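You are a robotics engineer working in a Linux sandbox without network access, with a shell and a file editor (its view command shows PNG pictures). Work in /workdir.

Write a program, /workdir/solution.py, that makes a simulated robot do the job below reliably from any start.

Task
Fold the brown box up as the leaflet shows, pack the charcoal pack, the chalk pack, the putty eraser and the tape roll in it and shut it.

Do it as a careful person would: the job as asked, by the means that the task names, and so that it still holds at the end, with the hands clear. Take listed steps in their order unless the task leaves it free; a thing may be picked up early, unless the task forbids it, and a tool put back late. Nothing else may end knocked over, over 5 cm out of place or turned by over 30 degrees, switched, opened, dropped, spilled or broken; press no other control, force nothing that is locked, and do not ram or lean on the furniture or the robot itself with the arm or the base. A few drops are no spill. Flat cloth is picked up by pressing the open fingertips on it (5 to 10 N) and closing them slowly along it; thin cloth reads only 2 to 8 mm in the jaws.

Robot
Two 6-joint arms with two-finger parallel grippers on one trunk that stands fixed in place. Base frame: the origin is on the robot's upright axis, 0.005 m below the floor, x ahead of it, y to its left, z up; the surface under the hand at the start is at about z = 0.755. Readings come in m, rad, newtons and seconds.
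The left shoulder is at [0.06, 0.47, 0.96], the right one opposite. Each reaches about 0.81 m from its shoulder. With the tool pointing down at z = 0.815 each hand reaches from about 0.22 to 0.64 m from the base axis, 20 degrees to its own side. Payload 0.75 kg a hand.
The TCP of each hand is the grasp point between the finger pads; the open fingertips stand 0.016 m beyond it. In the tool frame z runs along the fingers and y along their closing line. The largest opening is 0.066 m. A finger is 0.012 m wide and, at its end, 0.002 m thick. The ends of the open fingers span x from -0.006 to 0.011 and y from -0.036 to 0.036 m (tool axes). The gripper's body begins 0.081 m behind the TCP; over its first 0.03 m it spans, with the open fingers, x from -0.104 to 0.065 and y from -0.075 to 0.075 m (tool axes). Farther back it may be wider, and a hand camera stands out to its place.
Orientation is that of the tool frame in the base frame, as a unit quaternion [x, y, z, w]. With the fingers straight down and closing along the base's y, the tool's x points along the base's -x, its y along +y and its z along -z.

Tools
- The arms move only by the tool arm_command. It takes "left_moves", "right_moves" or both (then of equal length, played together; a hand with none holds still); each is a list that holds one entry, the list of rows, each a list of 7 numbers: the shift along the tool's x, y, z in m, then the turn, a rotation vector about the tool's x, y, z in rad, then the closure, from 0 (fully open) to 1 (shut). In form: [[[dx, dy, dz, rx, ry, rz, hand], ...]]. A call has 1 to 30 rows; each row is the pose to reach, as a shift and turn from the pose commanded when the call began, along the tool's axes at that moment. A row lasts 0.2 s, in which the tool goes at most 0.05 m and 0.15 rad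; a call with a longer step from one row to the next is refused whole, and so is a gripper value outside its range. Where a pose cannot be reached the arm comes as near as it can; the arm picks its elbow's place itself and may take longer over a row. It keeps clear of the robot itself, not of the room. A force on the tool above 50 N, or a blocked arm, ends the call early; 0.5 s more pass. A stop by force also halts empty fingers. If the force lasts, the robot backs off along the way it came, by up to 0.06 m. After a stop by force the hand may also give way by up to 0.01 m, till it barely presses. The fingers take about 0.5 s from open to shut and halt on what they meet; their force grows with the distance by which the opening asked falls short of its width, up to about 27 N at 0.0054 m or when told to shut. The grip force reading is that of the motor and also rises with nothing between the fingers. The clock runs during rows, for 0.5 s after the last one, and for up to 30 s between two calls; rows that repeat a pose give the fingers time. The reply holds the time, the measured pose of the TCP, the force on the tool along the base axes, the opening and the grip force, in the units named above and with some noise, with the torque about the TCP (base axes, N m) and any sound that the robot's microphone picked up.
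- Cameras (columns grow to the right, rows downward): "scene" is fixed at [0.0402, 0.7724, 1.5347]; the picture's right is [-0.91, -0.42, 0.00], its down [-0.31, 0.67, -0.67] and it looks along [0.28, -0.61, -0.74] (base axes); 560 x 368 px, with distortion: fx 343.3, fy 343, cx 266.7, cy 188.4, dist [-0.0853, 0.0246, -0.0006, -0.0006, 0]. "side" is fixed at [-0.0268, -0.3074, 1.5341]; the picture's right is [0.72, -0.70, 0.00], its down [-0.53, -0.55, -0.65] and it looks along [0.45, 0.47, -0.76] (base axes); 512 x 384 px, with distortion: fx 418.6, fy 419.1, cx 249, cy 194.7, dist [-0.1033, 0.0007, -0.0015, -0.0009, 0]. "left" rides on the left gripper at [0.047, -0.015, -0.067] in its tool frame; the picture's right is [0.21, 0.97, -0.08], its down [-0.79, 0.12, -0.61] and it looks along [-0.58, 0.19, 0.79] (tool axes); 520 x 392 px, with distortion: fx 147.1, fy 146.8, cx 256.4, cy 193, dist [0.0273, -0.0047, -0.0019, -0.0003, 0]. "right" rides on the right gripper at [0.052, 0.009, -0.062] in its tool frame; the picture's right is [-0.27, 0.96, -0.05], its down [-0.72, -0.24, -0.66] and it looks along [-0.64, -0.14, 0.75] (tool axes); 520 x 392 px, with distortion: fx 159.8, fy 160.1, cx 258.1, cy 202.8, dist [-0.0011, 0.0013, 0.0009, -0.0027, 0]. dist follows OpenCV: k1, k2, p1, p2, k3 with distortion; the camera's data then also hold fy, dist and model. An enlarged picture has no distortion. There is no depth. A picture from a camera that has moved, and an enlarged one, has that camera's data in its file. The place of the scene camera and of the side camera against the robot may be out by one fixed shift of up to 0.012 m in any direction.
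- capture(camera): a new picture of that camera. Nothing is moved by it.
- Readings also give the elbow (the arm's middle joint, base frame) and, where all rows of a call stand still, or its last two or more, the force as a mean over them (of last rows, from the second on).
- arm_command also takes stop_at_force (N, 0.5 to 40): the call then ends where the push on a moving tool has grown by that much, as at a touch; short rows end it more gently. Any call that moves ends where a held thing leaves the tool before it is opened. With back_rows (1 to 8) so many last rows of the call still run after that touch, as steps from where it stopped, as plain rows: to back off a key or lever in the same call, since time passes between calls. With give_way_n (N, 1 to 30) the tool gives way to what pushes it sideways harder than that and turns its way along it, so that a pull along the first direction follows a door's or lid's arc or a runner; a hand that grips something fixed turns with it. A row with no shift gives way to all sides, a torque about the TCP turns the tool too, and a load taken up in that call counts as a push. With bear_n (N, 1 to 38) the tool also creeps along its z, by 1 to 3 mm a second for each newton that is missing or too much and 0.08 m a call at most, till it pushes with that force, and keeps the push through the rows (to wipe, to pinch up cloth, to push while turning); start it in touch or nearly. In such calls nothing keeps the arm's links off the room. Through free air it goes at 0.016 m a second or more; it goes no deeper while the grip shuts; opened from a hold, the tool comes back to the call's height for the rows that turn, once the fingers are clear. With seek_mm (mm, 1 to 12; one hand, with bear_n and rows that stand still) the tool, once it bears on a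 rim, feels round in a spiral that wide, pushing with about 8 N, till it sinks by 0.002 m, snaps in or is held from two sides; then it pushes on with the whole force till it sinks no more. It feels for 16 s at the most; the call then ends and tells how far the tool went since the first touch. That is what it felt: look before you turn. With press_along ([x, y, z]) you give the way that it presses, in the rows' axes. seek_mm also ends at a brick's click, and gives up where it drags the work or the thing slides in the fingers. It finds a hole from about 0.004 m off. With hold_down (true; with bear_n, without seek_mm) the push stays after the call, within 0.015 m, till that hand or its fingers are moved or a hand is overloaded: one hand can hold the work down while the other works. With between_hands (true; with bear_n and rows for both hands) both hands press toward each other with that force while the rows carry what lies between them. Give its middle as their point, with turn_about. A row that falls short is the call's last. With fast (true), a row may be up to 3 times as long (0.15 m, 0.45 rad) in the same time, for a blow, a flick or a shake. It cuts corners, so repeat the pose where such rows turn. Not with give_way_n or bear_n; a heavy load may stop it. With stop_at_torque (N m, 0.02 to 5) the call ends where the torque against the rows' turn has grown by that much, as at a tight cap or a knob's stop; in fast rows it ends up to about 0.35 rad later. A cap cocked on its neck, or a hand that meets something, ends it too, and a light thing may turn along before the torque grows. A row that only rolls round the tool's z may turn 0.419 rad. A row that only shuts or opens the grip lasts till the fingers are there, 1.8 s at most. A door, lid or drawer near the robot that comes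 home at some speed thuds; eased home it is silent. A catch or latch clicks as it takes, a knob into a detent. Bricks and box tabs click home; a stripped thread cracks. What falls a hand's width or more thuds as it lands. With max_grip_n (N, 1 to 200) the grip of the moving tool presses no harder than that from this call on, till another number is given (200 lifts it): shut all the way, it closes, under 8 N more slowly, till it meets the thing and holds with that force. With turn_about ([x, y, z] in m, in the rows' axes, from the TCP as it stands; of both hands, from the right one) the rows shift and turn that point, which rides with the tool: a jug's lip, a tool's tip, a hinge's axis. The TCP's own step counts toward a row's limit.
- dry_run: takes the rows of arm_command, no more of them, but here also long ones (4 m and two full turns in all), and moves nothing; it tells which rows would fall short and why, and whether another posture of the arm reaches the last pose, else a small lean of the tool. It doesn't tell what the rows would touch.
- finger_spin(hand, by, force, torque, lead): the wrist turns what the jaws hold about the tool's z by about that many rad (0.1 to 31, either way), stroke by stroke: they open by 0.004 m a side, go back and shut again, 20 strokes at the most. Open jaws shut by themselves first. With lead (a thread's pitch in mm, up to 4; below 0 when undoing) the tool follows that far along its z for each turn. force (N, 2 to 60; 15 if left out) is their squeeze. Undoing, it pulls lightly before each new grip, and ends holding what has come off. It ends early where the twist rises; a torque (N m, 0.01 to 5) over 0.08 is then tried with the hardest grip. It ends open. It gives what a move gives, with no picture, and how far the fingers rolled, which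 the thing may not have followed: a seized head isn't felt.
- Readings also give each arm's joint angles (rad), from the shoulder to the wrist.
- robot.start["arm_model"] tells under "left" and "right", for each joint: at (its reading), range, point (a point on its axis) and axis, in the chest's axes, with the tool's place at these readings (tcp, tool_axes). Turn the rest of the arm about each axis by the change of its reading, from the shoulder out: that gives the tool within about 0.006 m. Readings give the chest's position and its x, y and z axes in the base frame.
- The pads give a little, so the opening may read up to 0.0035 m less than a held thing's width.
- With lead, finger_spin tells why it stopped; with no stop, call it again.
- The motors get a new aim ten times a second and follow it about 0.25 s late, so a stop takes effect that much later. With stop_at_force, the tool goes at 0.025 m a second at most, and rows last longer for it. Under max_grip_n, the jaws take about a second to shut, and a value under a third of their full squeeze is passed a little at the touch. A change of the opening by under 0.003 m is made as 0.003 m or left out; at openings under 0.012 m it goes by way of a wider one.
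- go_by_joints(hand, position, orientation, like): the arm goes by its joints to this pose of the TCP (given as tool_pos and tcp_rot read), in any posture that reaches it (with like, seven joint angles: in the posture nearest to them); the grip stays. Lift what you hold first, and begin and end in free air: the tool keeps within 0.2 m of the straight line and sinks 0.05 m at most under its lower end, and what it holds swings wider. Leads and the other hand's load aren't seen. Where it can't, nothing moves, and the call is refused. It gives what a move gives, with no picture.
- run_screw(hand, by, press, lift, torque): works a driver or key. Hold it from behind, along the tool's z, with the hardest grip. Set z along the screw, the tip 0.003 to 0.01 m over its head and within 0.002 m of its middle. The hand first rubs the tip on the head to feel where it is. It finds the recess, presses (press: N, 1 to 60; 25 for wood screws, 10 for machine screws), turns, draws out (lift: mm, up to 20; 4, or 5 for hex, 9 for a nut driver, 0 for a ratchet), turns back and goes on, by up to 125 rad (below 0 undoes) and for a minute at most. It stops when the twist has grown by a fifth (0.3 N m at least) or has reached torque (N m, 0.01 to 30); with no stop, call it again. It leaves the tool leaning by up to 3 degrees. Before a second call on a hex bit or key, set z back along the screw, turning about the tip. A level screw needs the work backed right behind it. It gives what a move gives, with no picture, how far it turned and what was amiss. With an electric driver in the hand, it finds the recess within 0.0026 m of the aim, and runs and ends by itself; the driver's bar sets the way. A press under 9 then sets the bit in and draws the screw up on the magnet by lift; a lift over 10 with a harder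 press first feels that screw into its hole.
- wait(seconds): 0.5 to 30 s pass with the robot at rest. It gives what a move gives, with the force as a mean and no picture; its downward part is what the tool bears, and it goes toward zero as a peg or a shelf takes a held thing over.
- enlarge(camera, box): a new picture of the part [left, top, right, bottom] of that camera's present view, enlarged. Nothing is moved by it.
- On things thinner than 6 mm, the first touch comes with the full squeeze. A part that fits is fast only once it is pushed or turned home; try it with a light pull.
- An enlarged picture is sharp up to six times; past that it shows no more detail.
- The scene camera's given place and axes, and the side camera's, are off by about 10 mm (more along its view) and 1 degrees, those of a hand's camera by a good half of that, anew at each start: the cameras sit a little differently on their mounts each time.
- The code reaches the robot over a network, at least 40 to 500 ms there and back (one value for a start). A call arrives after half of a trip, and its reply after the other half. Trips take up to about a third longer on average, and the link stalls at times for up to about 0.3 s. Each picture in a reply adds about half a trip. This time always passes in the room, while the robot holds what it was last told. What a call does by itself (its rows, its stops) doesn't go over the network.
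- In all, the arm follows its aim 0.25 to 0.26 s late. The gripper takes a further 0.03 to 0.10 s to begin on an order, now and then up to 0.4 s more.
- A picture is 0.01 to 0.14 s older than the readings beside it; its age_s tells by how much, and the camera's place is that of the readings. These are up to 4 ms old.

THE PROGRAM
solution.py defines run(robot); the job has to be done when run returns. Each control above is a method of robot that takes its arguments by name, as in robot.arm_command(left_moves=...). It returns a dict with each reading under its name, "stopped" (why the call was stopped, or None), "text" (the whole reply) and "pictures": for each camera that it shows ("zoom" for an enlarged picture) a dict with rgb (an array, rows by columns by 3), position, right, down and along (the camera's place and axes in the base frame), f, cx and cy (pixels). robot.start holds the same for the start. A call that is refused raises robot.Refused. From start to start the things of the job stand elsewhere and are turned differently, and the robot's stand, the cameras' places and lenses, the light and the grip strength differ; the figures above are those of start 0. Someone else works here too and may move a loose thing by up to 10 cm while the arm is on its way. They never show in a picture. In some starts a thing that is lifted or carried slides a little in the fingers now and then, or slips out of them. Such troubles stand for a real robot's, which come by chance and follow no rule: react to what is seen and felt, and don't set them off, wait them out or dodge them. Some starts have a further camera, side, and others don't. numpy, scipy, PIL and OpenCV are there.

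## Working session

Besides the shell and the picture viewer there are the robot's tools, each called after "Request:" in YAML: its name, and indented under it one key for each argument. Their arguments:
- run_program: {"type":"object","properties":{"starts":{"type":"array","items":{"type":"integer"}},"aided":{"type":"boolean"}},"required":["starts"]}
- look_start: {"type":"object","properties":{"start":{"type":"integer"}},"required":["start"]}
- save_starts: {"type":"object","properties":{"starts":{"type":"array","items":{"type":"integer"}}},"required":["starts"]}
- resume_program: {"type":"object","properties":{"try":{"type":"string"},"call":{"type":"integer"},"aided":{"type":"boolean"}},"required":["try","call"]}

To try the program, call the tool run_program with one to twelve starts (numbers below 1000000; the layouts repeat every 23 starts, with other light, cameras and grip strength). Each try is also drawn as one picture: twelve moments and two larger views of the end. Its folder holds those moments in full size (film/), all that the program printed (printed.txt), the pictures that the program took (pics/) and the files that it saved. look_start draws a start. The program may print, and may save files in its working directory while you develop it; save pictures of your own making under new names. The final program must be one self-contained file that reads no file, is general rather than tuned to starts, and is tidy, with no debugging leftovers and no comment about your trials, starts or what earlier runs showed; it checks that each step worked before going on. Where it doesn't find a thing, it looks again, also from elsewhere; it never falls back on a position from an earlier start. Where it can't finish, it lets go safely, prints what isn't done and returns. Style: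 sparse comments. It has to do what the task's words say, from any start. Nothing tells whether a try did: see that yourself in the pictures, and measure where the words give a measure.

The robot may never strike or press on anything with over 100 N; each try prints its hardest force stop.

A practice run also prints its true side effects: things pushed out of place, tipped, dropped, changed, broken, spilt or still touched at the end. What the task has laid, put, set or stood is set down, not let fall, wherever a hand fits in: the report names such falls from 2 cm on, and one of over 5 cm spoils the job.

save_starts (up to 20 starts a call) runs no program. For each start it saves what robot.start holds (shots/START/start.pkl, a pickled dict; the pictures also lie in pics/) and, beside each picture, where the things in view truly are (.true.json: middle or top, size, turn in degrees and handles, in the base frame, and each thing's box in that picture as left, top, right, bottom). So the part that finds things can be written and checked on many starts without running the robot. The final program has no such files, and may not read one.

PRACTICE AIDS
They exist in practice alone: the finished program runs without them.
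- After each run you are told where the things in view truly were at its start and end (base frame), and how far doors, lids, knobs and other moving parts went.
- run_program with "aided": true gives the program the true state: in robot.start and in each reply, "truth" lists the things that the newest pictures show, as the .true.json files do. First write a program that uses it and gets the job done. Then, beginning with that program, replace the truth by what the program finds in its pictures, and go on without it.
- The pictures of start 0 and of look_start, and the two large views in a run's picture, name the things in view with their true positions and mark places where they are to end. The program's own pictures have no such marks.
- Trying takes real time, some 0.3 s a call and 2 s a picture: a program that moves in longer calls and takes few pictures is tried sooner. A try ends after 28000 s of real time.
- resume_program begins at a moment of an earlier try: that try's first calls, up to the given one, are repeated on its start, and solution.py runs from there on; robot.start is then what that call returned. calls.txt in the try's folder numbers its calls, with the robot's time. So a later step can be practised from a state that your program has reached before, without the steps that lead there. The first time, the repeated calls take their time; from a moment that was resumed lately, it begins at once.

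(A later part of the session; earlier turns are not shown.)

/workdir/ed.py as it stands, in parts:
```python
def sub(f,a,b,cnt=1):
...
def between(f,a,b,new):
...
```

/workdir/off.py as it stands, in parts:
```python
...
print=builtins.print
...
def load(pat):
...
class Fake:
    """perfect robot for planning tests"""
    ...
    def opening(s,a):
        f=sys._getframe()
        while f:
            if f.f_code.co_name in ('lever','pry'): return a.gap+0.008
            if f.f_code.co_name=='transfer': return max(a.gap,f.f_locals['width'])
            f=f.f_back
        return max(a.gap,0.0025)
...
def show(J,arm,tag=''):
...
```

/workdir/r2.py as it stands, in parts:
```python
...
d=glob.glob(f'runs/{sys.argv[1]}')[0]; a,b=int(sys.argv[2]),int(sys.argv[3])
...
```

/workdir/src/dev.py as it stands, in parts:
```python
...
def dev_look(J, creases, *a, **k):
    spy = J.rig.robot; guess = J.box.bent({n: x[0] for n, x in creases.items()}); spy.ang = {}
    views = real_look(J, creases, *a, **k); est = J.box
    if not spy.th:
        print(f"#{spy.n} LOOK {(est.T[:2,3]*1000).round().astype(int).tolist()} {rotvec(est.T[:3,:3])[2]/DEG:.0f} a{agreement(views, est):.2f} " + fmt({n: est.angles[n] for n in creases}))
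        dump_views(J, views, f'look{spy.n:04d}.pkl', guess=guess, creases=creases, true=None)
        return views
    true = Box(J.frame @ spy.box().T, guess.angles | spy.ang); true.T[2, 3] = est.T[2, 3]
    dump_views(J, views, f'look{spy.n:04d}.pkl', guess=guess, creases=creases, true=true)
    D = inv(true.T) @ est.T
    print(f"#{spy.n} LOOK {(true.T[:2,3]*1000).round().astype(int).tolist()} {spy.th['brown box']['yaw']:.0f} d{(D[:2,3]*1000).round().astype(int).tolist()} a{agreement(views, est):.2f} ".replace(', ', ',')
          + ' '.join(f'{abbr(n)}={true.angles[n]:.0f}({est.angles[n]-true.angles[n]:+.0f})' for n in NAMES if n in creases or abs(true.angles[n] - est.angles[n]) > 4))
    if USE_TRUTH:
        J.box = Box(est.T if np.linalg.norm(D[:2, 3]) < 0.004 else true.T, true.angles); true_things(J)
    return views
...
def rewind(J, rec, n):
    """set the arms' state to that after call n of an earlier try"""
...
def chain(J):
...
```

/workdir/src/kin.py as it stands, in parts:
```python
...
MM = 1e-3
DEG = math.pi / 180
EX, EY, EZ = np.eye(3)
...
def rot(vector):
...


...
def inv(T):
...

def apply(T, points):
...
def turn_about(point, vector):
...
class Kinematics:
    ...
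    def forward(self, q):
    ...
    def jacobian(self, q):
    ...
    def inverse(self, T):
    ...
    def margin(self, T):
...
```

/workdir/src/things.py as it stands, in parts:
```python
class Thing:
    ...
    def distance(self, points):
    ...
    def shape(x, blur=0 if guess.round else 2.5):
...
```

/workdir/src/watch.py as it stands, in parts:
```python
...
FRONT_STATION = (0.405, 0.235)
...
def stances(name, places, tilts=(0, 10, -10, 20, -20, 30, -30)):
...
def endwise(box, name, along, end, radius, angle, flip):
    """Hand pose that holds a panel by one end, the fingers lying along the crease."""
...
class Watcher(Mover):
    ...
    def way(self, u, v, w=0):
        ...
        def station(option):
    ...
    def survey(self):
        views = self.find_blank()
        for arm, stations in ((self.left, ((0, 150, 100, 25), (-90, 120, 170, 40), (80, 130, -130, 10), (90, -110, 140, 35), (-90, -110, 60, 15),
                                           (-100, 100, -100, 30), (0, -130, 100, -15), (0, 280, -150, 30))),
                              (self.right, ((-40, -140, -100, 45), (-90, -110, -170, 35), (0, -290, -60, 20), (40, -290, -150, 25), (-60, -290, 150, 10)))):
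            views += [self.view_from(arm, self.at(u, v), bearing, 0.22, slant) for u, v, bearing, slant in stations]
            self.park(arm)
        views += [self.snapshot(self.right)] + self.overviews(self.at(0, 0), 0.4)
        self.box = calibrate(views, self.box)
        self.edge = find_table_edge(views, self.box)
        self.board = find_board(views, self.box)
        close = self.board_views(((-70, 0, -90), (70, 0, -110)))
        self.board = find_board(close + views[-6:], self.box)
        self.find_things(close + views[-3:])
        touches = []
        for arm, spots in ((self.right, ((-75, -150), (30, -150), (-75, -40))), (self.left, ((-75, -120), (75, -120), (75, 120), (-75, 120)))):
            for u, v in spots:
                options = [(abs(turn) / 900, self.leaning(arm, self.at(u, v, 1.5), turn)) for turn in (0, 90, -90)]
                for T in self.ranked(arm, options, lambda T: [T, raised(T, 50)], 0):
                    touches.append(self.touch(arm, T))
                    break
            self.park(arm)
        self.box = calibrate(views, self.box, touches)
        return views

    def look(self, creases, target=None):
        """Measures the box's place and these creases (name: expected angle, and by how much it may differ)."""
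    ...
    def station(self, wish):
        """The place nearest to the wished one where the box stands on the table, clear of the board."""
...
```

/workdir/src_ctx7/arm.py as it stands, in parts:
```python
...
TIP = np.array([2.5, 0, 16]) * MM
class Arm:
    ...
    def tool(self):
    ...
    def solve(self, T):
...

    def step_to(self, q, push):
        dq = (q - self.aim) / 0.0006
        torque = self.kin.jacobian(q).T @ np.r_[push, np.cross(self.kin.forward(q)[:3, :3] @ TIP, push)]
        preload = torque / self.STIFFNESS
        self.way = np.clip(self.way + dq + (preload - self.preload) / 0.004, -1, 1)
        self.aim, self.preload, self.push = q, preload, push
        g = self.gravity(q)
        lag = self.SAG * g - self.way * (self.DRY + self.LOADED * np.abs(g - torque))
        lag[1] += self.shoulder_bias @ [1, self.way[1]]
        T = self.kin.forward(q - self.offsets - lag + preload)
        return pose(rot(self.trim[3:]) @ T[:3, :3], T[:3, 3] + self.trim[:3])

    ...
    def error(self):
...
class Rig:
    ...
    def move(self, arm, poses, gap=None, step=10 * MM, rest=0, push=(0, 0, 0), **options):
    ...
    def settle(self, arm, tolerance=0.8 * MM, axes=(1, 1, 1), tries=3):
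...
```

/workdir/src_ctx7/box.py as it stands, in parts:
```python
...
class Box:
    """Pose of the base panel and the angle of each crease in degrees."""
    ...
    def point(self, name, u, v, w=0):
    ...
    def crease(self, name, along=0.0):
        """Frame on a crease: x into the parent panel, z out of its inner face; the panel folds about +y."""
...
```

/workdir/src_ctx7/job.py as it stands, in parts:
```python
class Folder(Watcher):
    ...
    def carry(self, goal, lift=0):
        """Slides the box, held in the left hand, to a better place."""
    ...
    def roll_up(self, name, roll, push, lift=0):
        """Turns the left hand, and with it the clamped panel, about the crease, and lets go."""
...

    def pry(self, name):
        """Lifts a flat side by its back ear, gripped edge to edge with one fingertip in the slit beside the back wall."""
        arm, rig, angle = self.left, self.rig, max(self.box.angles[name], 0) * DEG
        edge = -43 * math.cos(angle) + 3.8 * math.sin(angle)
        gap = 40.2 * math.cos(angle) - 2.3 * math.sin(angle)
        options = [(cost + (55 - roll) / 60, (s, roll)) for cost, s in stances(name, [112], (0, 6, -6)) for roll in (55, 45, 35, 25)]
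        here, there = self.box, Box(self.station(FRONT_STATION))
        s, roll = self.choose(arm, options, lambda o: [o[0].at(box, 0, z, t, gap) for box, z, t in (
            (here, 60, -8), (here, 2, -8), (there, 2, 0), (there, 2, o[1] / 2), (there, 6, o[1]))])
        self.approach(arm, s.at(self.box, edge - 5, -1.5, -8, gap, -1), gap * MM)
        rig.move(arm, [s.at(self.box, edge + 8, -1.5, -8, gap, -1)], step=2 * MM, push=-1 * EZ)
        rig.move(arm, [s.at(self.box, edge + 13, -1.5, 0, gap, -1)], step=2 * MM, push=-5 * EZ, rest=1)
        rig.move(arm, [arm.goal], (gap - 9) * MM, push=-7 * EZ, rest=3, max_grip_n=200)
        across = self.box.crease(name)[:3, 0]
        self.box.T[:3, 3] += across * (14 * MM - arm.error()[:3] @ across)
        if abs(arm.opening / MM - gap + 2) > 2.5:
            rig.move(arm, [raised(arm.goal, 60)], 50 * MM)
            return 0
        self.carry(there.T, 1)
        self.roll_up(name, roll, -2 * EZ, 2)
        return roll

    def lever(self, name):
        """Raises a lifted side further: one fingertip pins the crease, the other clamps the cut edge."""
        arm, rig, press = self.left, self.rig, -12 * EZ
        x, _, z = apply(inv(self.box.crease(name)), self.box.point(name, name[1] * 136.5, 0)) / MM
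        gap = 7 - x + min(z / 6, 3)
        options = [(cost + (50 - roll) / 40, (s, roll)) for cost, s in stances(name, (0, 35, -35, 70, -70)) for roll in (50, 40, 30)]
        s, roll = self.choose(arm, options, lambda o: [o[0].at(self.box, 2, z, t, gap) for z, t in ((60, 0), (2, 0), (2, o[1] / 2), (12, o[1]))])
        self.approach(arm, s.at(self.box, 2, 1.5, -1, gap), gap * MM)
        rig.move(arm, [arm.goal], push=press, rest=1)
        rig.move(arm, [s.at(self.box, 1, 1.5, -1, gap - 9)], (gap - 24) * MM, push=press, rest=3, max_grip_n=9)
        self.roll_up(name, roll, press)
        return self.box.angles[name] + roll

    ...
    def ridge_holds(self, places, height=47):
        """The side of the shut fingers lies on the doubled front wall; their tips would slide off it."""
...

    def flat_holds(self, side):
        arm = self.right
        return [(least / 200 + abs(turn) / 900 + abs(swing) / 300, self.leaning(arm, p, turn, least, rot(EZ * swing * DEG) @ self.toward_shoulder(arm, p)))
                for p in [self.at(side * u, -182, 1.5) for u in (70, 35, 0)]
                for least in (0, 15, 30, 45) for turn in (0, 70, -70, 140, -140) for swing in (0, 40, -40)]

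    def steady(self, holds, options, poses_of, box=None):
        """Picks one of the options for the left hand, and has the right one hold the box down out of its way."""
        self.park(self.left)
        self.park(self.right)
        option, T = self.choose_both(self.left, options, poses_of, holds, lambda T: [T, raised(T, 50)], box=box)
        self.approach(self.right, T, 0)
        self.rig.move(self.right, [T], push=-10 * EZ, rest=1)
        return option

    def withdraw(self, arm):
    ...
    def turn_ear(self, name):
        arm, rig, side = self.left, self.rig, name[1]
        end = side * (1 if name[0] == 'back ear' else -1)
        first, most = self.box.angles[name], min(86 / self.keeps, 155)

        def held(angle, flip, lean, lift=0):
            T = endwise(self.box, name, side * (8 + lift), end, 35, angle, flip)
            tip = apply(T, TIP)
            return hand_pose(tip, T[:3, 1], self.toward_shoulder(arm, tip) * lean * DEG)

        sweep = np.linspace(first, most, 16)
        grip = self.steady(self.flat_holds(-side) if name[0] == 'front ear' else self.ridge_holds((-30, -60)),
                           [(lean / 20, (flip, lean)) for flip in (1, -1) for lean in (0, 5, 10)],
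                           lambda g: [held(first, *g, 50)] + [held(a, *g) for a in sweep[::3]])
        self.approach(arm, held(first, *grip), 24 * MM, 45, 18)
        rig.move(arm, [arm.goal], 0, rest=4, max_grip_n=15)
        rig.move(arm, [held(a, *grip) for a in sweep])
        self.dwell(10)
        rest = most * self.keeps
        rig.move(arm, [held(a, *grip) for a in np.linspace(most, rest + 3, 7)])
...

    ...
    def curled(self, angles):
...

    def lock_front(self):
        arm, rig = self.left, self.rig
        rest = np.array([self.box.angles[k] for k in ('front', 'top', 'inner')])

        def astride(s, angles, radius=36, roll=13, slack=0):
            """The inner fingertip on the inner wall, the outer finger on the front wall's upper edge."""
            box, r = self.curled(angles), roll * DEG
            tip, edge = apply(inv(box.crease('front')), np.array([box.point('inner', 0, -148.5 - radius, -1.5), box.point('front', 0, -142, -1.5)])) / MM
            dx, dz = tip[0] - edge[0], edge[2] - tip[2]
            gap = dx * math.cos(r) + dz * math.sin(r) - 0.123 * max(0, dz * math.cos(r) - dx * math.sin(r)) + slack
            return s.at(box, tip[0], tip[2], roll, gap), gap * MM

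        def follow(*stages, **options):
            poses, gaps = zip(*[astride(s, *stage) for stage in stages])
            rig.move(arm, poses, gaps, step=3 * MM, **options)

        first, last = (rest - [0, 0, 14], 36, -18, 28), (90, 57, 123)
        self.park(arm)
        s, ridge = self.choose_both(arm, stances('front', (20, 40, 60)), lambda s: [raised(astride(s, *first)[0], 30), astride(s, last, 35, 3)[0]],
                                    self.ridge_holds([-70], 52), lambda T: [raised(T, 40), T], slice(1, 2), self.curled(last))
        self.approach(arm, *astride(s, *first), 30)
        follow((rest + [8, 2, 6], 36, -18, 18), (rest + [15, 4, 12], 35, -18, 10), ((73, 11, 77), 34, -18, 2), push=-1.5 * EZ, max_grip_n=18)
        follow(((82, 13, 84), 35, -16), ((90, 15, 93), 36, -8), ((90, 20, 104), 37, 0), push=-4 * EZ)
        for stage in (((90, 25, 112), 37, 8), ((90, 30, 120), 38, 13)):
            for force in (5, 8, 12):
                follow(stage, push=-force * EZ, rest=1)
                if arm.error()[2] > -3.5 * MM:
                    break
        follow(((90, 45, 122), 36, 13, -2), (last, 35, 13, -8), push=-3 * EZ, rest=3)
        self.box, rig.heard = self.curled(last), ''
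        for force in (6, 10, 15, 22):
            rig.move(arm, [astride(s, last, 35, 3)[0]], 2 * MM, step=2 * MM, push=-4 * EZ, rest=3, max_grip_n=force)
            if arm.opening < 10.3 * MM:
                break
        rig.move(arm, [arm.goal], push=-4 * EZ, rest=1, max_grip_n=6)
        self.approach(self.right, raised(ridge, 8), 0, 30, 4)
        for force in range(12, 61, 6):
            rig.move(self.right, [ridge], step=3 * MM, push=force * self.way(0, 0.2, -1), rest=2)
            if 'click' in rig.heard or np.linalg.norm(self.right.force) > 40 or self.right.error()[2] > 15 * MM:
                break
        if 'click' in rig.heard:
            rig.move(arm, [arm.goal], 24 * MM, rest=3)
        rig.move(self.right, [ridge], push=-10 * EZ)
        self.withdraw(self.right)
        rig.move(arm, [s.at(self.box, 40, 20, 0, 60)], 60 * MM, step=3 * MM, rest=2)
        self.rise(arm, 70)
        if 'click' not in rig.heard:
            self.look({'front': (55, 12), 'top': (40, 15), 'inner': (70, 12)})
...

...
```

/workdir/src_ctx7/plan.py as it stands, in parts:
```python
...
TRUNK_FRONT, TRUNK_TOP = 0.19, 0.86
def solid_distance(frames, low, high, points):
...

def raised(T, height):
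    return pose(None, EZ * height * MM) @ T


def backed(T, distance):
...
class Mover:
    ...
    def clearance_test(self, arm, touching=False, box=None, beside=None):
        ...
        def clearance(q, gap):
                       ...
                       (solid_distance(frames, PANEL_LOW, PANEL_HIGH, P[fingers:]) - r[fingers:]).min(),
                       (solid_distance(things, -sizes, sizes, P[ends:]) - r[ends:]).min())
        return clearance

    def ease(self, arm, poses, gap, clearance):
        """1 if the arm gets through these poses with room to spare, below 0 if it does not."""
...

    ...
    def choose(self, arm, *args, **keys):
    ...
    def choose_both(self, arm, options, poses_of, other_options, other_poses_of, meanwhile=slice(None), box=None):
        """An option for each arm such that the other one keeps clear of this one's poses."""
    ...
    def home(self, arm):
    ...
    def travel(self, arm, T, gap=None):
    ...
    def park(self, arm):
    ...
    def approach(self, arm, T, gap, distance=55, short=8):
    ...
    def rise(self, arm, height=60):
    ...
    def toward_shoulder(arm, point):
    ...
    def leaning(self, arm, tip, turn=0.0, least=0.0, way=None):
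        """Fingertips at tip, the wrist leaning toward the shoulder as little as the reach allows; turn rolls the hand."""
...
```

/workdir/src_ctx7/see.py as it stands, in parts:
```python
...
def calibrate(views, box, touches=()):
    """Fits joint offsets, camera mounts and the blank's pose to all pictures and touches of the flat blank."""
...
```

```bash
cd /workdir && python3 r2.py 057_start1 238 252 sides; echo; python3 r2.py 057_start2 288 299; ls runs/057_start2/film runs/057_start2 | head -30
```

```text
238 r [69.2,-181.1,7.9] lag[5,5,16] F[-18,-16,8] o0.0 g16
239 r [69.0,-181.7,8.9] lag[9,4,36] F[12,12,-7] o0.0 g16
240 r [69.3,-181.8,8.9] lag[8,2,18] F[-10,-9,4] o0.0 g16
241 r [71.9,-179.5,9.6] lag[7,0,7] F[-19,-15,14] o0.0 g16
242 r [67.9,-179.9,6.0] lag[0,-10,-13] F[12,15,15] o0.0 g16
243 l [-99.1,-127.1,72.7] lag[5,-7,8] F[-8,14,3] o24.0 g0 r [67.8,-180.1,6.0] lag[0,-10,-13] F[12,13,14] o0.0 g16
244 l [-99.9,-128.3,48.8] lag[3,-1,2] F[3,-4,6] o24.0 g0
245 l [-96.4,-127.8,47.9] lag[7,-4,6] F[-10,14,2] o24.0 g0
246 l [-95.4,-127.7,30.1] lag[3,0,2] F[1,-2,5] o24.0 g0 r [67.9,-180.2,5.9] lag[0,-9,-13] F[13,13,14] o0.0 g16
247 l [-95.0,-127.6,29.5] lag[3,-1,3] F[4,-6,6] o2.4 g13 r [67.9,-180.3,5.9] lag[0,-9,-13] F[12,12,15] o0.0 g16
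248 l [-72.3,-65.1,33.5] lag[5,-6,16] F[12,-13,-6] o2.4 g12 r [68.1,-180.3,5.8] lag[0,-9,-13] F[11,12,14] o0.0 g16
249 l [-74.7,-63.3,33.0] lag[4,-6,16] F[12,-12,-6] o2.4 g12
251 l [-60.2,-93.9,35.5] lag[4,-5,6] F[-11,14,2] o2.2 g13 r [68.3,-180.6,5.6] lag[0,-9,-13] F[11,13,15] o0.0 g16
252 l [-60.0,-94.2,35.2] lag[4,-4,6] F[-2,1,-1] o22.1 g0 r [68.4,-180.6,5.6] lag[0,-9,-13] F[11,11,14] o0.0 g16

288 r [-71.4,-182.0,8.4] lag[1,2,4] F[1,4,4] o0.0 g17
289 r [-68.6,-183.5,9.1] lag[4,5,9] F[-10,-16,3] o0.0 g18
290 r [-69.6,-181.5,9.9] lag[1,6,8] F[-9,-17,4] o0.0 g17
291 r [-69.6,-179.8,2.4] lag[2,6,8] F[-9,-17,5] o0.0 g17
292 r [-70.0,-180.3,1.9] lag[-6,-9,-10] F[10,16,10] o0.0 g17
293 l [97.4,-131.0,73.0] lag[4,1,9] F[-20,16,1] o24.1 g0 r [-70.6,-181.0,2.0] lag[-6,-8,-10] F[5,8,10] o0.0 g17
294 l [98.0,-128.7,47.1] lag[1,1,4] F[4,-4,5] o24.1 g0
295 l [95.7,-130.3,50.4] lag[4,-4,30] F[22,-20,-4] o24.1 g0
296 l [96.4,-127.9,49.5] lag[6,-2,30] F[23,-20,-4] o24.1 g0
297 l [95.3,-125.6,28.0] lag[2,0,4] F[-3,3,6] o24.1 g0
298 l [92.9,-127.4,25.4] lag[5,2,7] F[4,-5,6] o2.9 g13 r [-70.6,-181.2,2.0] lag[-6,-8,-10] F[5,8,9] o0.0 g17
299 l [61.3,-85.7,35.6] lag[16,20,3] F[0,2,2] o13.3 g11 r [-73.8,-180.7,1.8] lag[-3,-8,-10] F[-5,-7,1] o0.0 g18
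runs/057_start2:
calls.txt
ck_end.txt
ck_sides.txt
ck_survey.txt
film
film.png
log.txt
look0133.pkl
look0153.pkl
look0172.pkl
look0188.pkl
look0206.pkl
look0224.pkl
look0242.pkl
look0262.pkl
look0285.pkl
pics
printed.txt
rec.pkl
solution.py
survey.pkl
things0044.pkl

runs/057_start2/film:
00_0s.png
01_26s.png
02_62s.png
03_109s.png
04_138s.png
```

View /workdir/runs/057_start2/film.png

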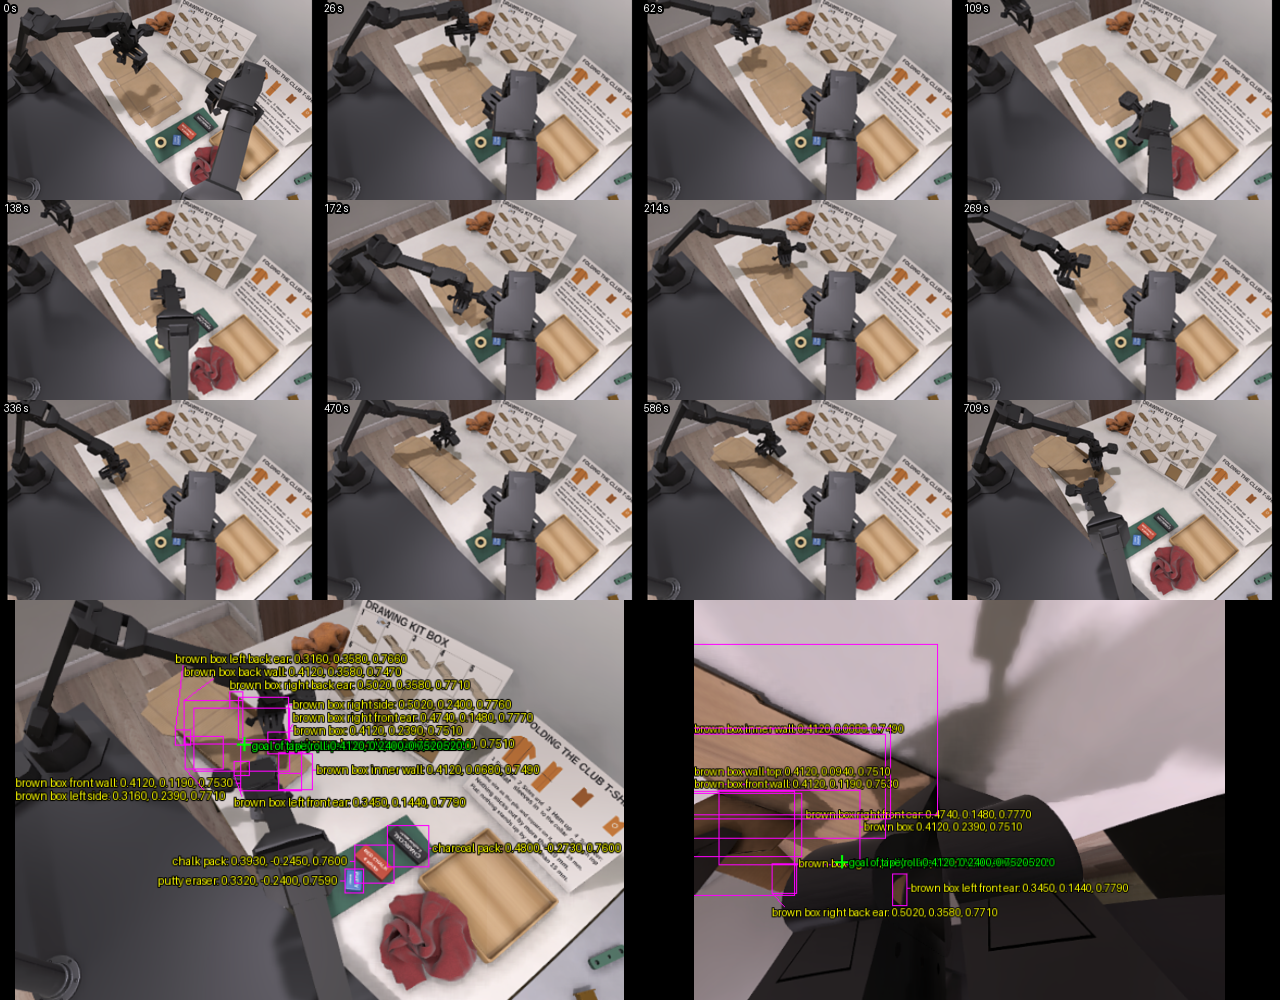

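```bash
cd /workdir && cat > a14.py <<'E'
from off import *
np.set_printoptions(precision=2)
def at(run,ck,n):
    J=load(f'runs/{run}/ck_{ck}.txt'); J.rig.robot=Fake(J); rewind(J,pickle.load(open(f'runs/{run}/rec.pkl','rb')),n); return J
if __name__=='__main__':
  J=at('057_start1','sides',241); a=J.right; show(J,a); P,r=J.shape(a,a.aim,0)
  print('tool',a.tool[:3,3],'table',(P[:,2]-r-J.table)[28:].round(3))
  for k,t in list(J.things.items())+[('board',J.board)]: d=t.distance(P)-r; print(k,d.argmin(),round(d.min()*1000))
  for run,n in (('057_start4',375),('057_start5',348),('057_start6',352)):
    J=at(run,'inner',n); show(J,J.right,run); show(J,J.left)
    P,r=J.shape(J.right,J.right.aim,0); Q,s=J.shape(J.left,J.left.aim,0.01); D=np.linalg.norm(P[:,None]-Q,axis=2)-r[:,None]-s
    print('hands',np.unravel_index(D.argmin(),D.shape),round(D.min()*1000),'trunk',(np.hypot(np.maximum(P[:, 0] - TRUNK_FRONT, 0), np.maximum(P[:, 2] - TRUNK_TOP, 0)) - r).min(), J.right.kin.chain(J.right.aim)[2][2:4].tolist())
E
python3 a14.py; python3 r2.py 057_start4 355 376 inner;echo;  python3 r2.py 057_start5 326 349 inner; echo; python3 r2.py 057_start6 340 358 inner
```

```text
 right tip [  72. -180.    9.] z [-0.02  0.71 -0.7 ] x [-0.93 -0.27 -0.24] q [ 0.72  1.12  0.91  0.92  0.77 -0.23] clear 6
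tool [0.48 0.05 0.76] table [0.04 0.05 0.07 0.09 0.1  0.12 0.03 0.05 0.06 0.08 0.09 0.11 0.09 0.09 0.04 0.08 0.1  0.12 0.13 0.15 0.16 0.18 0.2  0.22 0.23 0.25]
charcoal pack 28 46
chalk pack 34 6
putty eraser 34 15
tape roll 42 42
board 18 18
057_start4 right tip [-64. -78.  50.] z [ 0.22  0.88 -0.42] x [ 0.98 -0.2   0.09] q [1.08 0.91 1.39 2.41 0.37 2.05] clear 3
 left tip [ 48. -92.  16.] z [ 0.17 -0.05 -0.98] x [-0.98 -0.01 -0.17] q [ 0.72  0.67  1.52 -0.11  0.79  0.82] clear 6
hands (np.int64(42), np.int64(34)) 31 trunk 0.0029331166786013274 [[0.18885023267031895, -0.2294552393034895, 1.0981372261603046], [0.2943944664523395, -0.03241940993908565, 0.8980440062300739]]
057_start5 right tip [-64. -77.  53.] z [ 0.23  0.87 -0.44] x [ 0.97 -0.22  0.09] q [1.08 0.91 1.37 2.35 0.33 2.12] clear 4
 left tip [ 46. -92.  13.] z [ 0.17 -0.04 -0.99] x [-0.99 -0.   -0.17] q [ 0.72  0.67  1.53 -0.12  0.79  0.83] clear 3
hands (np.int64(42), np.int64(34)) 27 trunk 0.003779007130316786 [[0.18789475841639752, -0.22887086324725414, 1.098006259957608], [0.29490449411473135, -0.02711775379558115, 0.9034693758138704]]
057_start6 right tip [-63. -75.  64.] z [ 0.2   0.89 -0.4 ] x [-0.98  0.19 -0.08] q [ 1.08  0.88  1.43  2.38  0.42 -1.07] clear 3
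 left tip [ 45. -91.  12.] z [ 0.17 -0.04 -0.98] x [-0.99 -0.01 -0.17] q [ 0.75  0.64  1.6  -0.13  0.75  0.88] clear 3
hands (np.int64(41), np.int64(34)) 15 trunk 0.0535858466682453 [[0.18663730215309585, -0.23241795994378742, 1.1051338194740072], [0.29087838943793265, -0.0368530690803586, 0.9029255872398814]]
355 l [49.8,-145.3,77.6] lag[-1,-1,5] F[4,-6,6] o46.5 g0
356 l [49.2,-144.5,77.7] lag[1,-4,29] F[11,-12,-6] o46.5 g0
357 l [49.5,-145.2,71.4] lag[-2,0,4] F[4,-5,6] o46.5 g0
358 l [48.1,-99.6,58.0] lag[4,0,23] F[15,-20,-3] o40.3 g0
359 l [46.2,-80.5,39.3] lag[4,0,10] F[10,-11,5] o34.5 g1
360 l [46.6,-82.6,37.1] lag[2,1,5] F[3,-4,11] o33.5 g6
361 l [47.5,-82.5,35.8] lag[-4,5,-8] F[-2,-1,11] o32.5 g3
362 l [46.9,-82.3,34.2] lag[-8,9,-15] F[1,-4,15] o32.8 g4
363 l [47.0,-85.2,31.4] lag[2,0,5] F[5,-4,9] o31.8 g12
364 l [47.4,-85.0,31.0] lag[-5,4,-9] F[6,-6,12] o30.5 g8
365 l [46.6,-85.1,29.4] lag[-9,8,-16] F[7,-7,14] o29.3 g6
366 l [48.3,-91.9,21.1] lag[1,-2,-1] F[-12,8,12] o19.5 g14
367 l [48.6,-91.1,16.8] lag[-1,-3,2] F[-1,2,7] o15.5 g5
368 l [48.6,-91.9,16.3] lag[-1,-2,2] F[-8,8,6] o13.8 g8
369 l [48.3,-92.4,16.0] lag[0,-1,3] F[3,-3,8] o10.0 g12
370 l [48.0,-92.2,15.7] lag[0,-2,3] F[-10,11,4] o9.7 g8
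371 l [47.9,-92.2,15.6] lag[0,-2,3] F[-10,10,4] o9.5 g7 r [-72.6,-78.6,157.5] lag[1,5,11] F[-6,-15,4] o0.0 g24
372 r [-59.9,-76.9,92.0] lag[-1,6,10] F[-6,-15,6] o0.0 g24
373 r [-61.4,-75.5,64.6] lag[0,5,12] F[-5,-13,8] o0.0 g23
374 r [-61.2,-75.5,60.4] lag[-1,5,12] F[-6,-13,9] o0.0 g23
375 r [-64.5,-77.5,50.5] lag[-7,0,-14] F[-3,-14,16] o0.0 g23
376 r [-64.5,-77.4,50.2] lag[-14,-11,-41] F[1,-3,15] o0.0 g23

326 l [47.2,-144.2,71.3] lag[2,-1,4] F[3,-5,5] o44.8 g0
327 l [49.2,-98.9,60.2] lag[5,-1,21] F[11,-14,-4] o40.5 g0
328 l [51.2,-81.1,49.1] lag[0,0,1] F[5,-6,9] o35.1 g1
329 l [51.6,-81.3,41.9] lag[-1,-2,1] F[6,-3,11] o32.9 g3
330 l [51.7,-81.0,41.5] lag[-7,3,-14] F[-2,2,18] o32.7 g2
331 l [41.0,-73.1,17.6] lag[-2,-1,1] F[4,-2,5] o41.6 g2
332 l [43.2,-82.2,15.9] lag[7,-4,21] F[4,-6,-7] o39.7 g16
333 l [47.7,-89.7,15.2] lag[3,-5,4] F[-10,10,7] o39.4 g16
334 l [47.7,-89.8,14.0] lag[1,-4,4] F[-11,12,4] o38.9 g5
335 l [47.7,-89.9,14.0] lag[1,-4,4] F[-10,12,3] o38.6 g8
336 l [47.5,-90.6,13.9] lag[2,-4,4] F[-11,11,5] o38.3 g16
337 l [47.3,-90.9,13.8] lag[2,-3,4] F[-9,9,4] o38.1 g19
338 l [47.1,-91.2,13.6] lag[2,-3,4] F[-8,8,6] o38.3 g8
339 l [47.4,-91.2,13.7] lag[2,-3,4] F[0,1,4] o38.3 g8 r [-73.3,-77.5,156.8] lag[1,3,11] F[-9,-16,5] o0.0 g26
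340 r [-63.1,-75.3,91.9] lag[2,4,10] F[-8,-17,4] o0.0 g26
341 r [-63.3,-76.1,64.4] lag[1,5,12] F[-7,-14,8] o0.0 g26
342 r [-60.9,-76.2,63.6] lag[4,4,12] F[-7,-11,6] o0.0 g26
343 r [-61.4,-76.7,64.7] lag[1,6,33] F[9,16,-11] o0.0 g25
344 r [-63.8,-75.2,62.6] lag[3,5,11] F[-10,-15,8] o0.0 g26
345 l [47.5,-91.0,13.5] lag[2,-3,4] F[-9,9,3] o38.9 g7 r [-64.2,-76.1,54.3] lag[-7,0,-17] F[-4,-12,18] o0.0 g26
346 l [47.4,-91.1,13.5] lag[2,-3,4] F[-8,8,3] o38.9 g7 r [-64.1,-76.5,54.0] lag[-15,-10,-44] F[9,9,18] o0.0 g25
347 l [47.2,-91.4,13.4] lag[2,-3,4] F[-8,8,3] o38.9 g7 r [-63.9,-77.0,53.6] lag[-22,-16,-64] F[10,8,27] o0.0 g26
348 l [46.9,-91.7,13.4] lag[2,-3,4] F[-9,9,4] o39.2 g8 r [-64.0,-77.2,53.2] lag[-29,-23,-84] F[13,8,35] o0.0 g25
349 l [46.4,-92.3,13.6] lag[3,-2,4] F[-7,7,5] o39.2 g8 r [-64.2,-77.2,53.0] lag[-35,-30,-104] F[10,4,36] o0.0 g25

340 l [49.1,-145.7,76.8] lag[5,-2,8] F[-18,26,0] o42.0 g0
341 l [47.8,-147.2,77.3] lag[3,-4,8] F[-14,22,1] o42.0 g0
342 l [47.4,-147.0,69.1] lag[2,-2,4] F[0,-1,5] o42.0 g0
343 l [47.8,-98.4,56.2] lag[6,-3,25] F[16,-21,-5] o38.9 g0
344 l [45.3,-77.7,27.4] lag[7,-5,23] F[14,-16,-7] o33.0 g0
345 l [44.6,-79.3,21.1] lag[6,-5,22] F[14,-13,-8] o32.8 g0
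346 l [44.0,-83.3,16.0] lag[7,-4,21] F[12,-14,-7] o29.8 g0
347 l [46.7,-90.6,12.8] lag[5,-5,6] F[-13,12,3] o4.4 g0
348 l [45.4,-90.9,11.9] lag[4,-5,5] F[-12,14,3] o1.7 g0
349 
350 r [-62.6,-77.2,90.1] lag[2,6,10] F[-6,-15,7] o0.0 g20
351 r [-62.6,-76.9,65.2] lag[1,7,11] F[-5,-15,9] o0.0 g20
352 r [-63.0,-75.2,64.3] lag[5,4,10] F[-8,-16,7] o0.0 g20
353 r [-61.6,-76.5,63.8] lag[5,5,29] F[5,13,-9] o0.0 g20
354 r [-60.4,-76.7,61.7] lag[4,5,10] F[-7,-12,9] o0.0 g20
355 r [-70.5,-82.5,27.2] lag[1,5,8] F[-4,-10,7] o0.0 g20
356 r [-60.5,-86.7,28.2] lag[5,6,19] F[-3,-4,1] o0.0 g20
357 r [-59.3,-77.0,103.5] lag[4,4,33] F[9,16,-9] o0.0 g20
358 r [-147.7,-532.0,336.8] lag[-2,-3,7] F[7,8,1] o65.7 g0
```

```bash
cd /workdir && cat > a15.py <<'E'
from a14 import *
for run,ck,ns in (('057_start4','inner',(375,376)),('057_start5','inner',(345,346,347,348,349)),('050_start0','lock',range(400,412))):
  for n in ns:
    try: J=at(run,ck,n)
    except IndexError: continue
    a=J.right; q=a.kin.inverse(a.command); P,r=J.shape(a,q,0); d=np.hypot(np.maximum(P[:, 0] - TRUNK_FRONT, 0), np.maximum(P[:, 2] - TRUNK_TOP, 0)) - r
    Q,s=J.shape(J.left,J.left.q,0.01); D=np.linalg.norm(P[:,None]-Q,axis=2)-r[:,None]-s
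    print(run,n,q,'trunk',d.argmin(),round(d.min()*1000),(P[d.argmin()]*1000).round(),'hands',round(D.min()*1000),'F',a.force.round(), (a.offsets*57).round(1) if n==ns[0] else '')
E
python3 a15.py; grep -h "meet the" runs/0*/log.txt | cut -c1-170 | head -20
```

```text
057_start4 375 [1.11 0.93 1.39 2.36 0.36 2.08] trunk 41 -15 [206.  63. 838.] hands 50 F [ -2. -14.  16.] [-1.3 -0.3  0.3  2.1  0.4 -1.1]
057_start4 376 [1.12 0.95 1.41 2.36 0.33 2.08] trunk 41 -22 [199.  56. 819.] hands 67 F [ 1. -3. 15.] 
057_start5 345 [1.07 0.94 1.37 2.36 0.41 2.16] trunk 41 3 [224.  63. 849.] hands 34 F [ -4. -12.  18.] [ 0.6  0.2 -0.3 -0.8 -2.1 -3. ]
057_start5 346 [1.08 0.96 1.4  2.35 0.37 2.16] trunk 41 -4 [217.  56. 829.] hands 53 F [ 9.  9. 18.] 
057_start5 347 [1.09 0.98 1.41 2.34 0.35 2.16] trunk 41 -10 [211.  52. 813.] hands 66 F [10.  8. 27.] 
057_start5 348 [1.1  1.   1.42 2.34 0.33 2.17] trunk 41 -16 [205.  48. 798.] hands 70 F [13.  9. 35.] 
057_start5 349 [1.11 1.02 1.43 2.34 0.31 2.17] trunk 41 -22 [199.  43. 783.] hands 78 F [10.  4. 36.] 
050_start0 400 [ 1.09  0.86  1.38  2.37  0.4  -1.1 ] trunk 42 57 [263.  97. 870.] hands 10 F [ -6. -15.   7.] [-0.8 -0.1 -0.1  1.9 -1.8  2.5]
050_start0 401 [ 1.09  0.82  1.4   2.38  0.41 -1.12] trunk 42 63 [264.  96. 892.] hands 26 F [  8.  16. -12.] 
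050_start0 402 [ 1.09  0.87  1.39  2.39  0.42 -1.13] trunk 42 57 [264.  96. 867.] hands 10 F [ -7. -13.   9.] 
050_start0 403 [ 1.1   0.91  1.4   2.41  0.38 -1.16] trunk 42 46 [253.  91. 836.] hands 9 F [ -5. -19.  17.] 
050_start0 404 [ 1.11  0.92  1.43  2.4   0.35 -1.16] trunk 42 40 [247.  82. 813.] hands 21 F [ 4.  4. 17.] 
050_start0 405 [ 1.12  0.94  1.44  2.39  0.32 -1.16] trunk 46 33 [262. -53. 892.] hands 31 F [14. 21. 21.] 
050_start0 406 [ 1.13  0.96  1.45  2.39  0.3  -1.16] trunk 46 25 [258. -54. 881.] hands 45 F [15. 22. 26.] 
050_start0 407 [ 1.13  0.96  1.45  2.39  0.3  -1.16] trunk 46 25 [258. -54. 881.] hands 45 F [14. 20. 28.] 
050_start0 408 [ 1.08  0.88  1.4   2.41  0.38 -1.15] trunk 42 60 [267.  90. 853.] hands 12 F [ -6. -12.   7.] 
050_start0 409 [ 1.08  0.73  1.42  2.23  0.35 -0.96] trunk 42 84 [265.  93. 928.] hands 37 F [  5.  10. -10.] 
050_start0 410 [ 0.71 -0.34  1.74 -0.04  1.75  0.66] trunk 3 244 [ 246. -311. 1098.] hands 418 F [10.  8.  6.] 
050_start0 411 [ 0.71 -0.34  1.74 -0.04  1.75  0.66] trunk 3 244 [ 246. -311. 1098.] hands 418 F [10.  8.  4.] 
  #75 ! left hand out of reach, approached as far as the arm can: row 2 (row 2: the arm would meet the robot's body; short by 0.004 m and 0.0 rad)
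  #90 ! left hand out of reach, approached as far as the arm can: row 2 (row 2: the arm would meet the robot's body; short by 0.005 m and 0.0 rad)
  #51 ! left hand out of reach, approached as far as the arm can: row 8 (row 8: the arm would meet the robot's body; short by 0.002 m and 0.052 rad)
  #52 ! left hand out of reach, approached as far as the arm can: row 1 (row 1: the arm would meet the robot's body; short by 0.013 m and 0.017 rad)
{'stopped': None, 'text': "left hand would fall short: row 26, 27, 28, 29, 30 (row 26: the arm would meet the robot's body; short by 0.008 m and 0.0 rad; no clear posture
  #376 ! right hand out of reach, approached as far as the arm can: row 1 (row 1: the arm would meet the robot's body; short by 0.017 m and 0.035 rad)
  #349 ! right hand out of reach, approached as far as the arm can: row 1 (row 1: the arm would meet the robot's body; short by 0.017 m and 0.035 rad)
```

```bash
cd /workdir
PYTHONPATH=. python3 - <<'E'
from ed import *
between('job','    def pry(self','    def lever(self','''    def pry(self, name):
        """Lifts a flat side by its back ear, gripped edge to edge: the inner fingertip slides into the slit beside the back wall."""
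        arm, rig, angle, press = self.left, self.rig, max(self.box.angles[name], 0) * DEG, -6 * EZ
        width = 39.5 * math.cos(angle) - 2.3 * math.sin(angle)
        middle = -3.2 - width / 2
        options = [(cost + (55 - roll) / 60, (s, roll)) for cost, s in stances(name, [112], (0, 6, -6)) for roll in (55, 45, 35, 25)]
        here, there = self.box, Box(self.station(FRONT_STATION))
        s, roll = self.choose(arm, options, lambda o: [o[0].at(box, 0, z, t, width) for box, z, t in (
            (here, 60, -3), (here, 2, -3), (there, 2, 0), (there, 2, o[1] / 2), (there, 6, o[1]))])
        self.approach(arm, s.at(here, middle, 1.5, -2.3, 0), (width + 12) * MM)
        rig.move(arm, [s.at(here, middle, 0, -2.3, 0)], push=press, rest=1)
        rig.move(arm, [arm.goal] * 5, (width + np.linspace(8.5, -5.5, 5)) * MM, push=press, rest=2, max_grip_n=200)
        if abs(arm.opening / MM - width + 1) < 3:
            rig.move(arm, [arm.goal], (width + 1.5) * MM, push=press, rest=2)
            rig.move(arm, [s.at(here, middle, -1.5, 0, 0)], push=press, rest=1)
            rig.move(arm, [arm.goal], (width - 8) * MM, push=press, rest=3)
        if abs(arm.opening / MM - width + 1) > 3:
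            rig.move(arm, [raised(arm.goal, 60)], 50 * MM)
            return 0
        self.carry(there.T, 1)
        self.roll_up(name, roll, -2 * EZ, 2)
        return roll

''')
between('job','        def held(angle, flip, lean','        self.approach(arm, held(first','''        def held(angle, flip, tilt, lift=0):
            T = endwise(self.box, name, side * (8 + lift), end, 35, angle, flip)
            tip, closing = apply(T, TIP), T[:3, 1]
            return turn_about(tip, 0.7 * np.cross(closing, closing * [1, 1, 0])) @ turn_about(tip, closing * tilt * DEG) @ T

        sweep = np.linspace(first, most, 16)
        grip = self.steady(self.flat_holds(-side) if name[0] == 'front ear' else self.ridge_holds((-30, -60)),
                           [(abs(tilt) / 40, (flip, tilt)) for flip in (1, -1) for tilt in (0, 10, -10, 20, -20)],
                           lambda g: [held(first, *g, 50)] + [held(a, *g) for a in sweep[::3]])
''')
sub('job',"rig.move(arm, [arm.goal], 0, rest=4, max_grip_n=15)","rig.move(arm, [arm.goal], 0, rest=4, max_grip_n=11)")
between('job','    def flat_holds','    def steady','''    def flat_holds(self, side):
        arm = self.right
        holds = [(abs(turn) / 900 + abs(swing) / 300, self.leaning(arm, p, turn, least, rot(EZ * swing * DEG) @ self.toward_shoulder(arm, p)))
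                 for p in [self.at(side * u, -182, 1.5) for u in (70, 35, 0, -35)]
                 for least in (0, 15, 30, 45) for turn in (0, 70, -70, 140, -140) for swing in (0, 40, -40)]
        return [(cost + 1 + T[2, 2], T) for cost, T in holds]

''')
between('job','    def lock_front(self','        for force in (6, 10, 15, 22)','''    def lock_front(self):
        """The right hand tips the inner wall over the ears, the left one pinches it down, the right one presses the tabs home."""
        arm, right, rig = self.left, self.right, self.rig
        rest = np.array([self.box.angles[k] for k in ('front', 'top', 'inner')])
        over, last = rest + np.array([0.39, 0.19, 0.42]) * max(166 - rest.sum(), 0), (90, 57, 123)

        def astride(s, angles, radius, roll=13, slack=0):
            """The inner fingertip on the inner wall, the outer finger on the front wall's upper edge."""
            box, r = self.curled(angles), roll * DEG
            tip, edge = apply(inv(box.crease('front')), np.array([box.point('inner', 0, -148.5 - radius, -1.5), box.point('front', 0, -142, -1.5)])) / MM
            dx, dz = tip[0] - edge[0], edge[2] - tip[2]
            gap = dx * math.cos(r) + dz * math.sin(r) - 0.123 * max(0, dz * math.cos(r) - dx * math.sin(r)) + slack
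            return s.at(box, tip[0], tip[2], roll, gap), gap * MM

        def follow(*stages, **options):
            poses, gaps = zip(*[astride(s, *stage) for stage in stages])
            rig.move(arm, poses, gaps, step=3 * MM, **options)

        def tipping(option):
            spots = [self.curled(rest + share * (over - rest)).point('inner', 0, -179, -1.5 - off) for share, off in ((0, 30), (0, 8), (0.3, 0), (0.65, 0), (1, 0))]
            return [option[0].at(self.box, x, z, option[1], 0) for x, _, z in apply(inv(self.box.crease('front')), spots) / MM]

        self.park(arm)
        ridges = [(cost, T) for cost, T in self.ridge_holds([-70], 52) if self.can_push(right, T, 42 * self.way(0, 0.2, -1))]
        s, ridge = self.choose_both(arm, stances('front', (20, 40, 60)), lambda s: [raised(astride(s, over, 32, -18, 14)[0], 30), astride(s, last, 32, 3)[0]],
                                    ridges, lambda T: [raised(T, 40), T], box=self.curled(last))
        self.press_on(arm, [(abs(turn) / 900, self.leaning(arm, self.at(40, 40, 1.5), turn)) for turn in (0, 90, -90)])
        options = [(cost + abs(roll + 55) / 60, (stance, roll)) for cost, stance in stances('front', (-60, -75), (0, 12, -12, 24, -24)) for roll in (-45, -55, -66)]
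        poses = tipping(self.choose(right, options, tipping, 0, self.curled(over), [arm.aim, arm.solve(astride(s, over, 32, -18, 14)[0])]))
        self.travel(right, poses[0], 0)
        rig.move(right, poses[1:2])
        rig.settle(right, 1.5 * MM)
        rig.move(right, poses[2:], step=4 * MM, push=-1.5 * EZ)
        self.box = self.curled(over)
        self.rise(arm, 70)
        self.approach(arm, *astride(s, over, 32, -18, 14), 40, 14)
        follow((over + [3, 0, 0], 32, -18, 1), push=-2 * EZ, max_grip_n=18)
        rig.move(right, [raised(right.goal, 10), backed(raised(right.goal, 20), 60)])
        follow(((82, 13, 84), 32, -16), ((90, 15, 93), 32, -8), ((90, 20, 104), 32, 0), push=-4 * EZ)
        force = 5
        for stage in (((90, 22, 108), 32, 4), ((90, 26, 114), 32, 9), ((90, 30, 120), 33, 13)):
            follow(stage, push=-force * EZ, rest=1)
            while arm.error()[2] < -4 * MM and force < 13:
                force += 2
                follow(stage, push=-force * EZ, rest=1)
            force = max(force - 2, 5)
        follow(((90, 45, 122), 33, 13, -2), (last, 33, 13, -8), push=-3 * EZ, rest=3)
        self.box, rig.heard = self.curled(last), ''
''')
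between('job','        for force in (6, 10, 15, 22)','        rig.move(arm, [s.at(self.box, 40, 20, 0, 60)]','''        for force in (6, 10, 15, 22):
            rig.move(arm, [astride(s, last, 33, 3)[0]], 2 * MM, step=2 * MM, push=-4 * EZ, rest=3, max_grip_n=force)
            if arm.opening < 10.3 * MM:
                break
        if 6 * MM < arm.opening < 14 * MM:
            rig.move(arm, [arm.goal], push=-4 * EZ, rest=1, max_grip_n=6)
            self.approach(right, raised(ridge, 8), 0, 30, 4)
            for force in range(12, 61, 6):
                push = force * self.way(0, 0.2, -1)
                if 'click' in rig.heard or np.linalg.norm(right.force) > 40 or right.error()[2] > 15 * MM or not self.can_push(right, ridge, push):
                    break
                rig.move(right, [ridge], step=3 * MM, push=push, rest=2)
            if 'click' in rig.heard:
                rig.move(arm, [arm.goal], 24 * MM, rest=3)
            rig.move(right, [ridge], push=-10 * EZ)
        self.withdraw(right)
''')
sub('job','''        self.approach(self.right, T, 0)
        self.rig.move(self.right, [T], push=-10 * EZ, rest=1)
        return option
''','''        self.press_on(self.right, [(0, T)])
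        return option

    def press_on(self, arm, holds):
        T = self.choose(arm, holds, lambda T: [T], 0, Box(self.box.T))
        self.approach(arm, T, 0)
        self.rig.move(arm, [T], push=-10 * EZ, rest=1)
''')
sub('plan','''def raised(T, height):''','''def trunk_distance(points):
    return np.hypot(np.maximum(points[:, 0] - TRUNK_FRONT, 0), np.maximum(points[:, 2] - TRUNK_TOP, 0))


def raised(T, height):''')
sub('plan','(np.hypot(np.maximum(P[:, 0] - TRUNK_FRONT, 0), np.maximum(P[:, 2] - TRUNK_TOP, 0)) - r).min()','(trunk_distance(P) - r).min()')
sub('plan','(solid_distance(things, -sizes, sizes, P[ends:]) - r[ends:]).min())','(solid_distance(things, -sizes, sizes, P[ends:]) - r[ends:] - 0.01 * (r[ends:] > 0.0155)).min())')
sub('plan','''    def ease(self, arm''','''    def can_push(self, arm, T, push):
        """A push takes a command well beyond the pose, and that too has to stay clear of the trunk."""
        if arm.kin.margin(T) <= 0:
            return False
        P, r = self.shape(arm, arm.solve(T) + arm.torque(arm.solve(T), push) / arm.STIFFNESS, 0)
        return (trunk_distance(P) - r).min() > -0.005

    def ease(self, arm''')
sub('arm','''        torque = self.kin.jacobian(q).T @ np.r_[push, np.cross(self.kin.forward(q)[:3, :3] @ TIP, push)]
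''','''        torque = self.torque(q, push)
''')
sub('arm','''    def step_to(self''','''    def torque(self, q, push):
        return self.kin.jacobian(q).T @ np.r_[push, np.cross(self.kin.forward(q)[:3, :3] @ TIP, push)]

    def step_to(self''')
sub('watch','''        self.box = calibrate(views, self.box, touches)
''','''        self.box = calibrate(views, self.box, touches)
        self.look({})
''')
sub('dev',"    true = Box(J.frame @","    if not hasattr(J, 'framed'): J.frame = est.T @ inv(spy.box().T); J.framed = 1\n    true = Box(J.frame @")
E
sed -i "s/if f.f_code.co_name in ('lever','pry'): return a.gap+0.008/if f.f_code.co_name in ('lever','pry'): return 0.0385\n            if f.f_code.co_name=='lock_front': return max(a.gap,0.0095)/" off.py; cat t1.py; time OMP_NUM_THREADS=1 python3 t1.py
```

```text
exec(open('off.py').read())
import traceback,time
from multiprocessing import Pool
def one(n):
    J=layout(n); t=time.time(); msg='ok'
    try:
        J.raise_sides()
        for s in (-1,1): J.turn_ear(('front ear',s))
        J.raise_front(); J.crease_inner(); J.lock_front()
        for s in (-1,1): J.turn_ear(('back ear',s))
        J.raise_back()
        for s in (-1,1): J.start_wing(('wing',s))
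        for s in (-1,1): J.fold_flat(('wing',s),162,(20,50,-10))
        J.fold_flap(); J.things={}; J.shut()
    except Trouble as e: msg=str(e)+' '+' '.join(f'{f.name}:{f.lineno}' for f in traceback.extract_tb(e.__traceback__)[1:])
    return f"{n} {J.box.T[:2,3].round(3)} {rotvec(J.box.T[:3,:3])[2]/DEG:.0f} {msg} {J.rig.robot.n} {J.rig.robot.rows} {time.time()-t:.0f}s"
R=Pool(2).map(one,[int(x) for x in sys.argv[1:]] or range(20))
for r in R:
    if ' ok ' not in r or len(R)<5: print(r)
print(sum(' ok ' in r for r in R),'ok;',R[0])
17 [0.4   0.265] -5 the hands are in each other's way lock_front:1523 choose_both:992 165 1578 4s
19 ok; 0 [0.395 0.115] 0 ok 350 3455 6s
real	1m1.689s
user	1m55.432s
sys	0m0.139s
```

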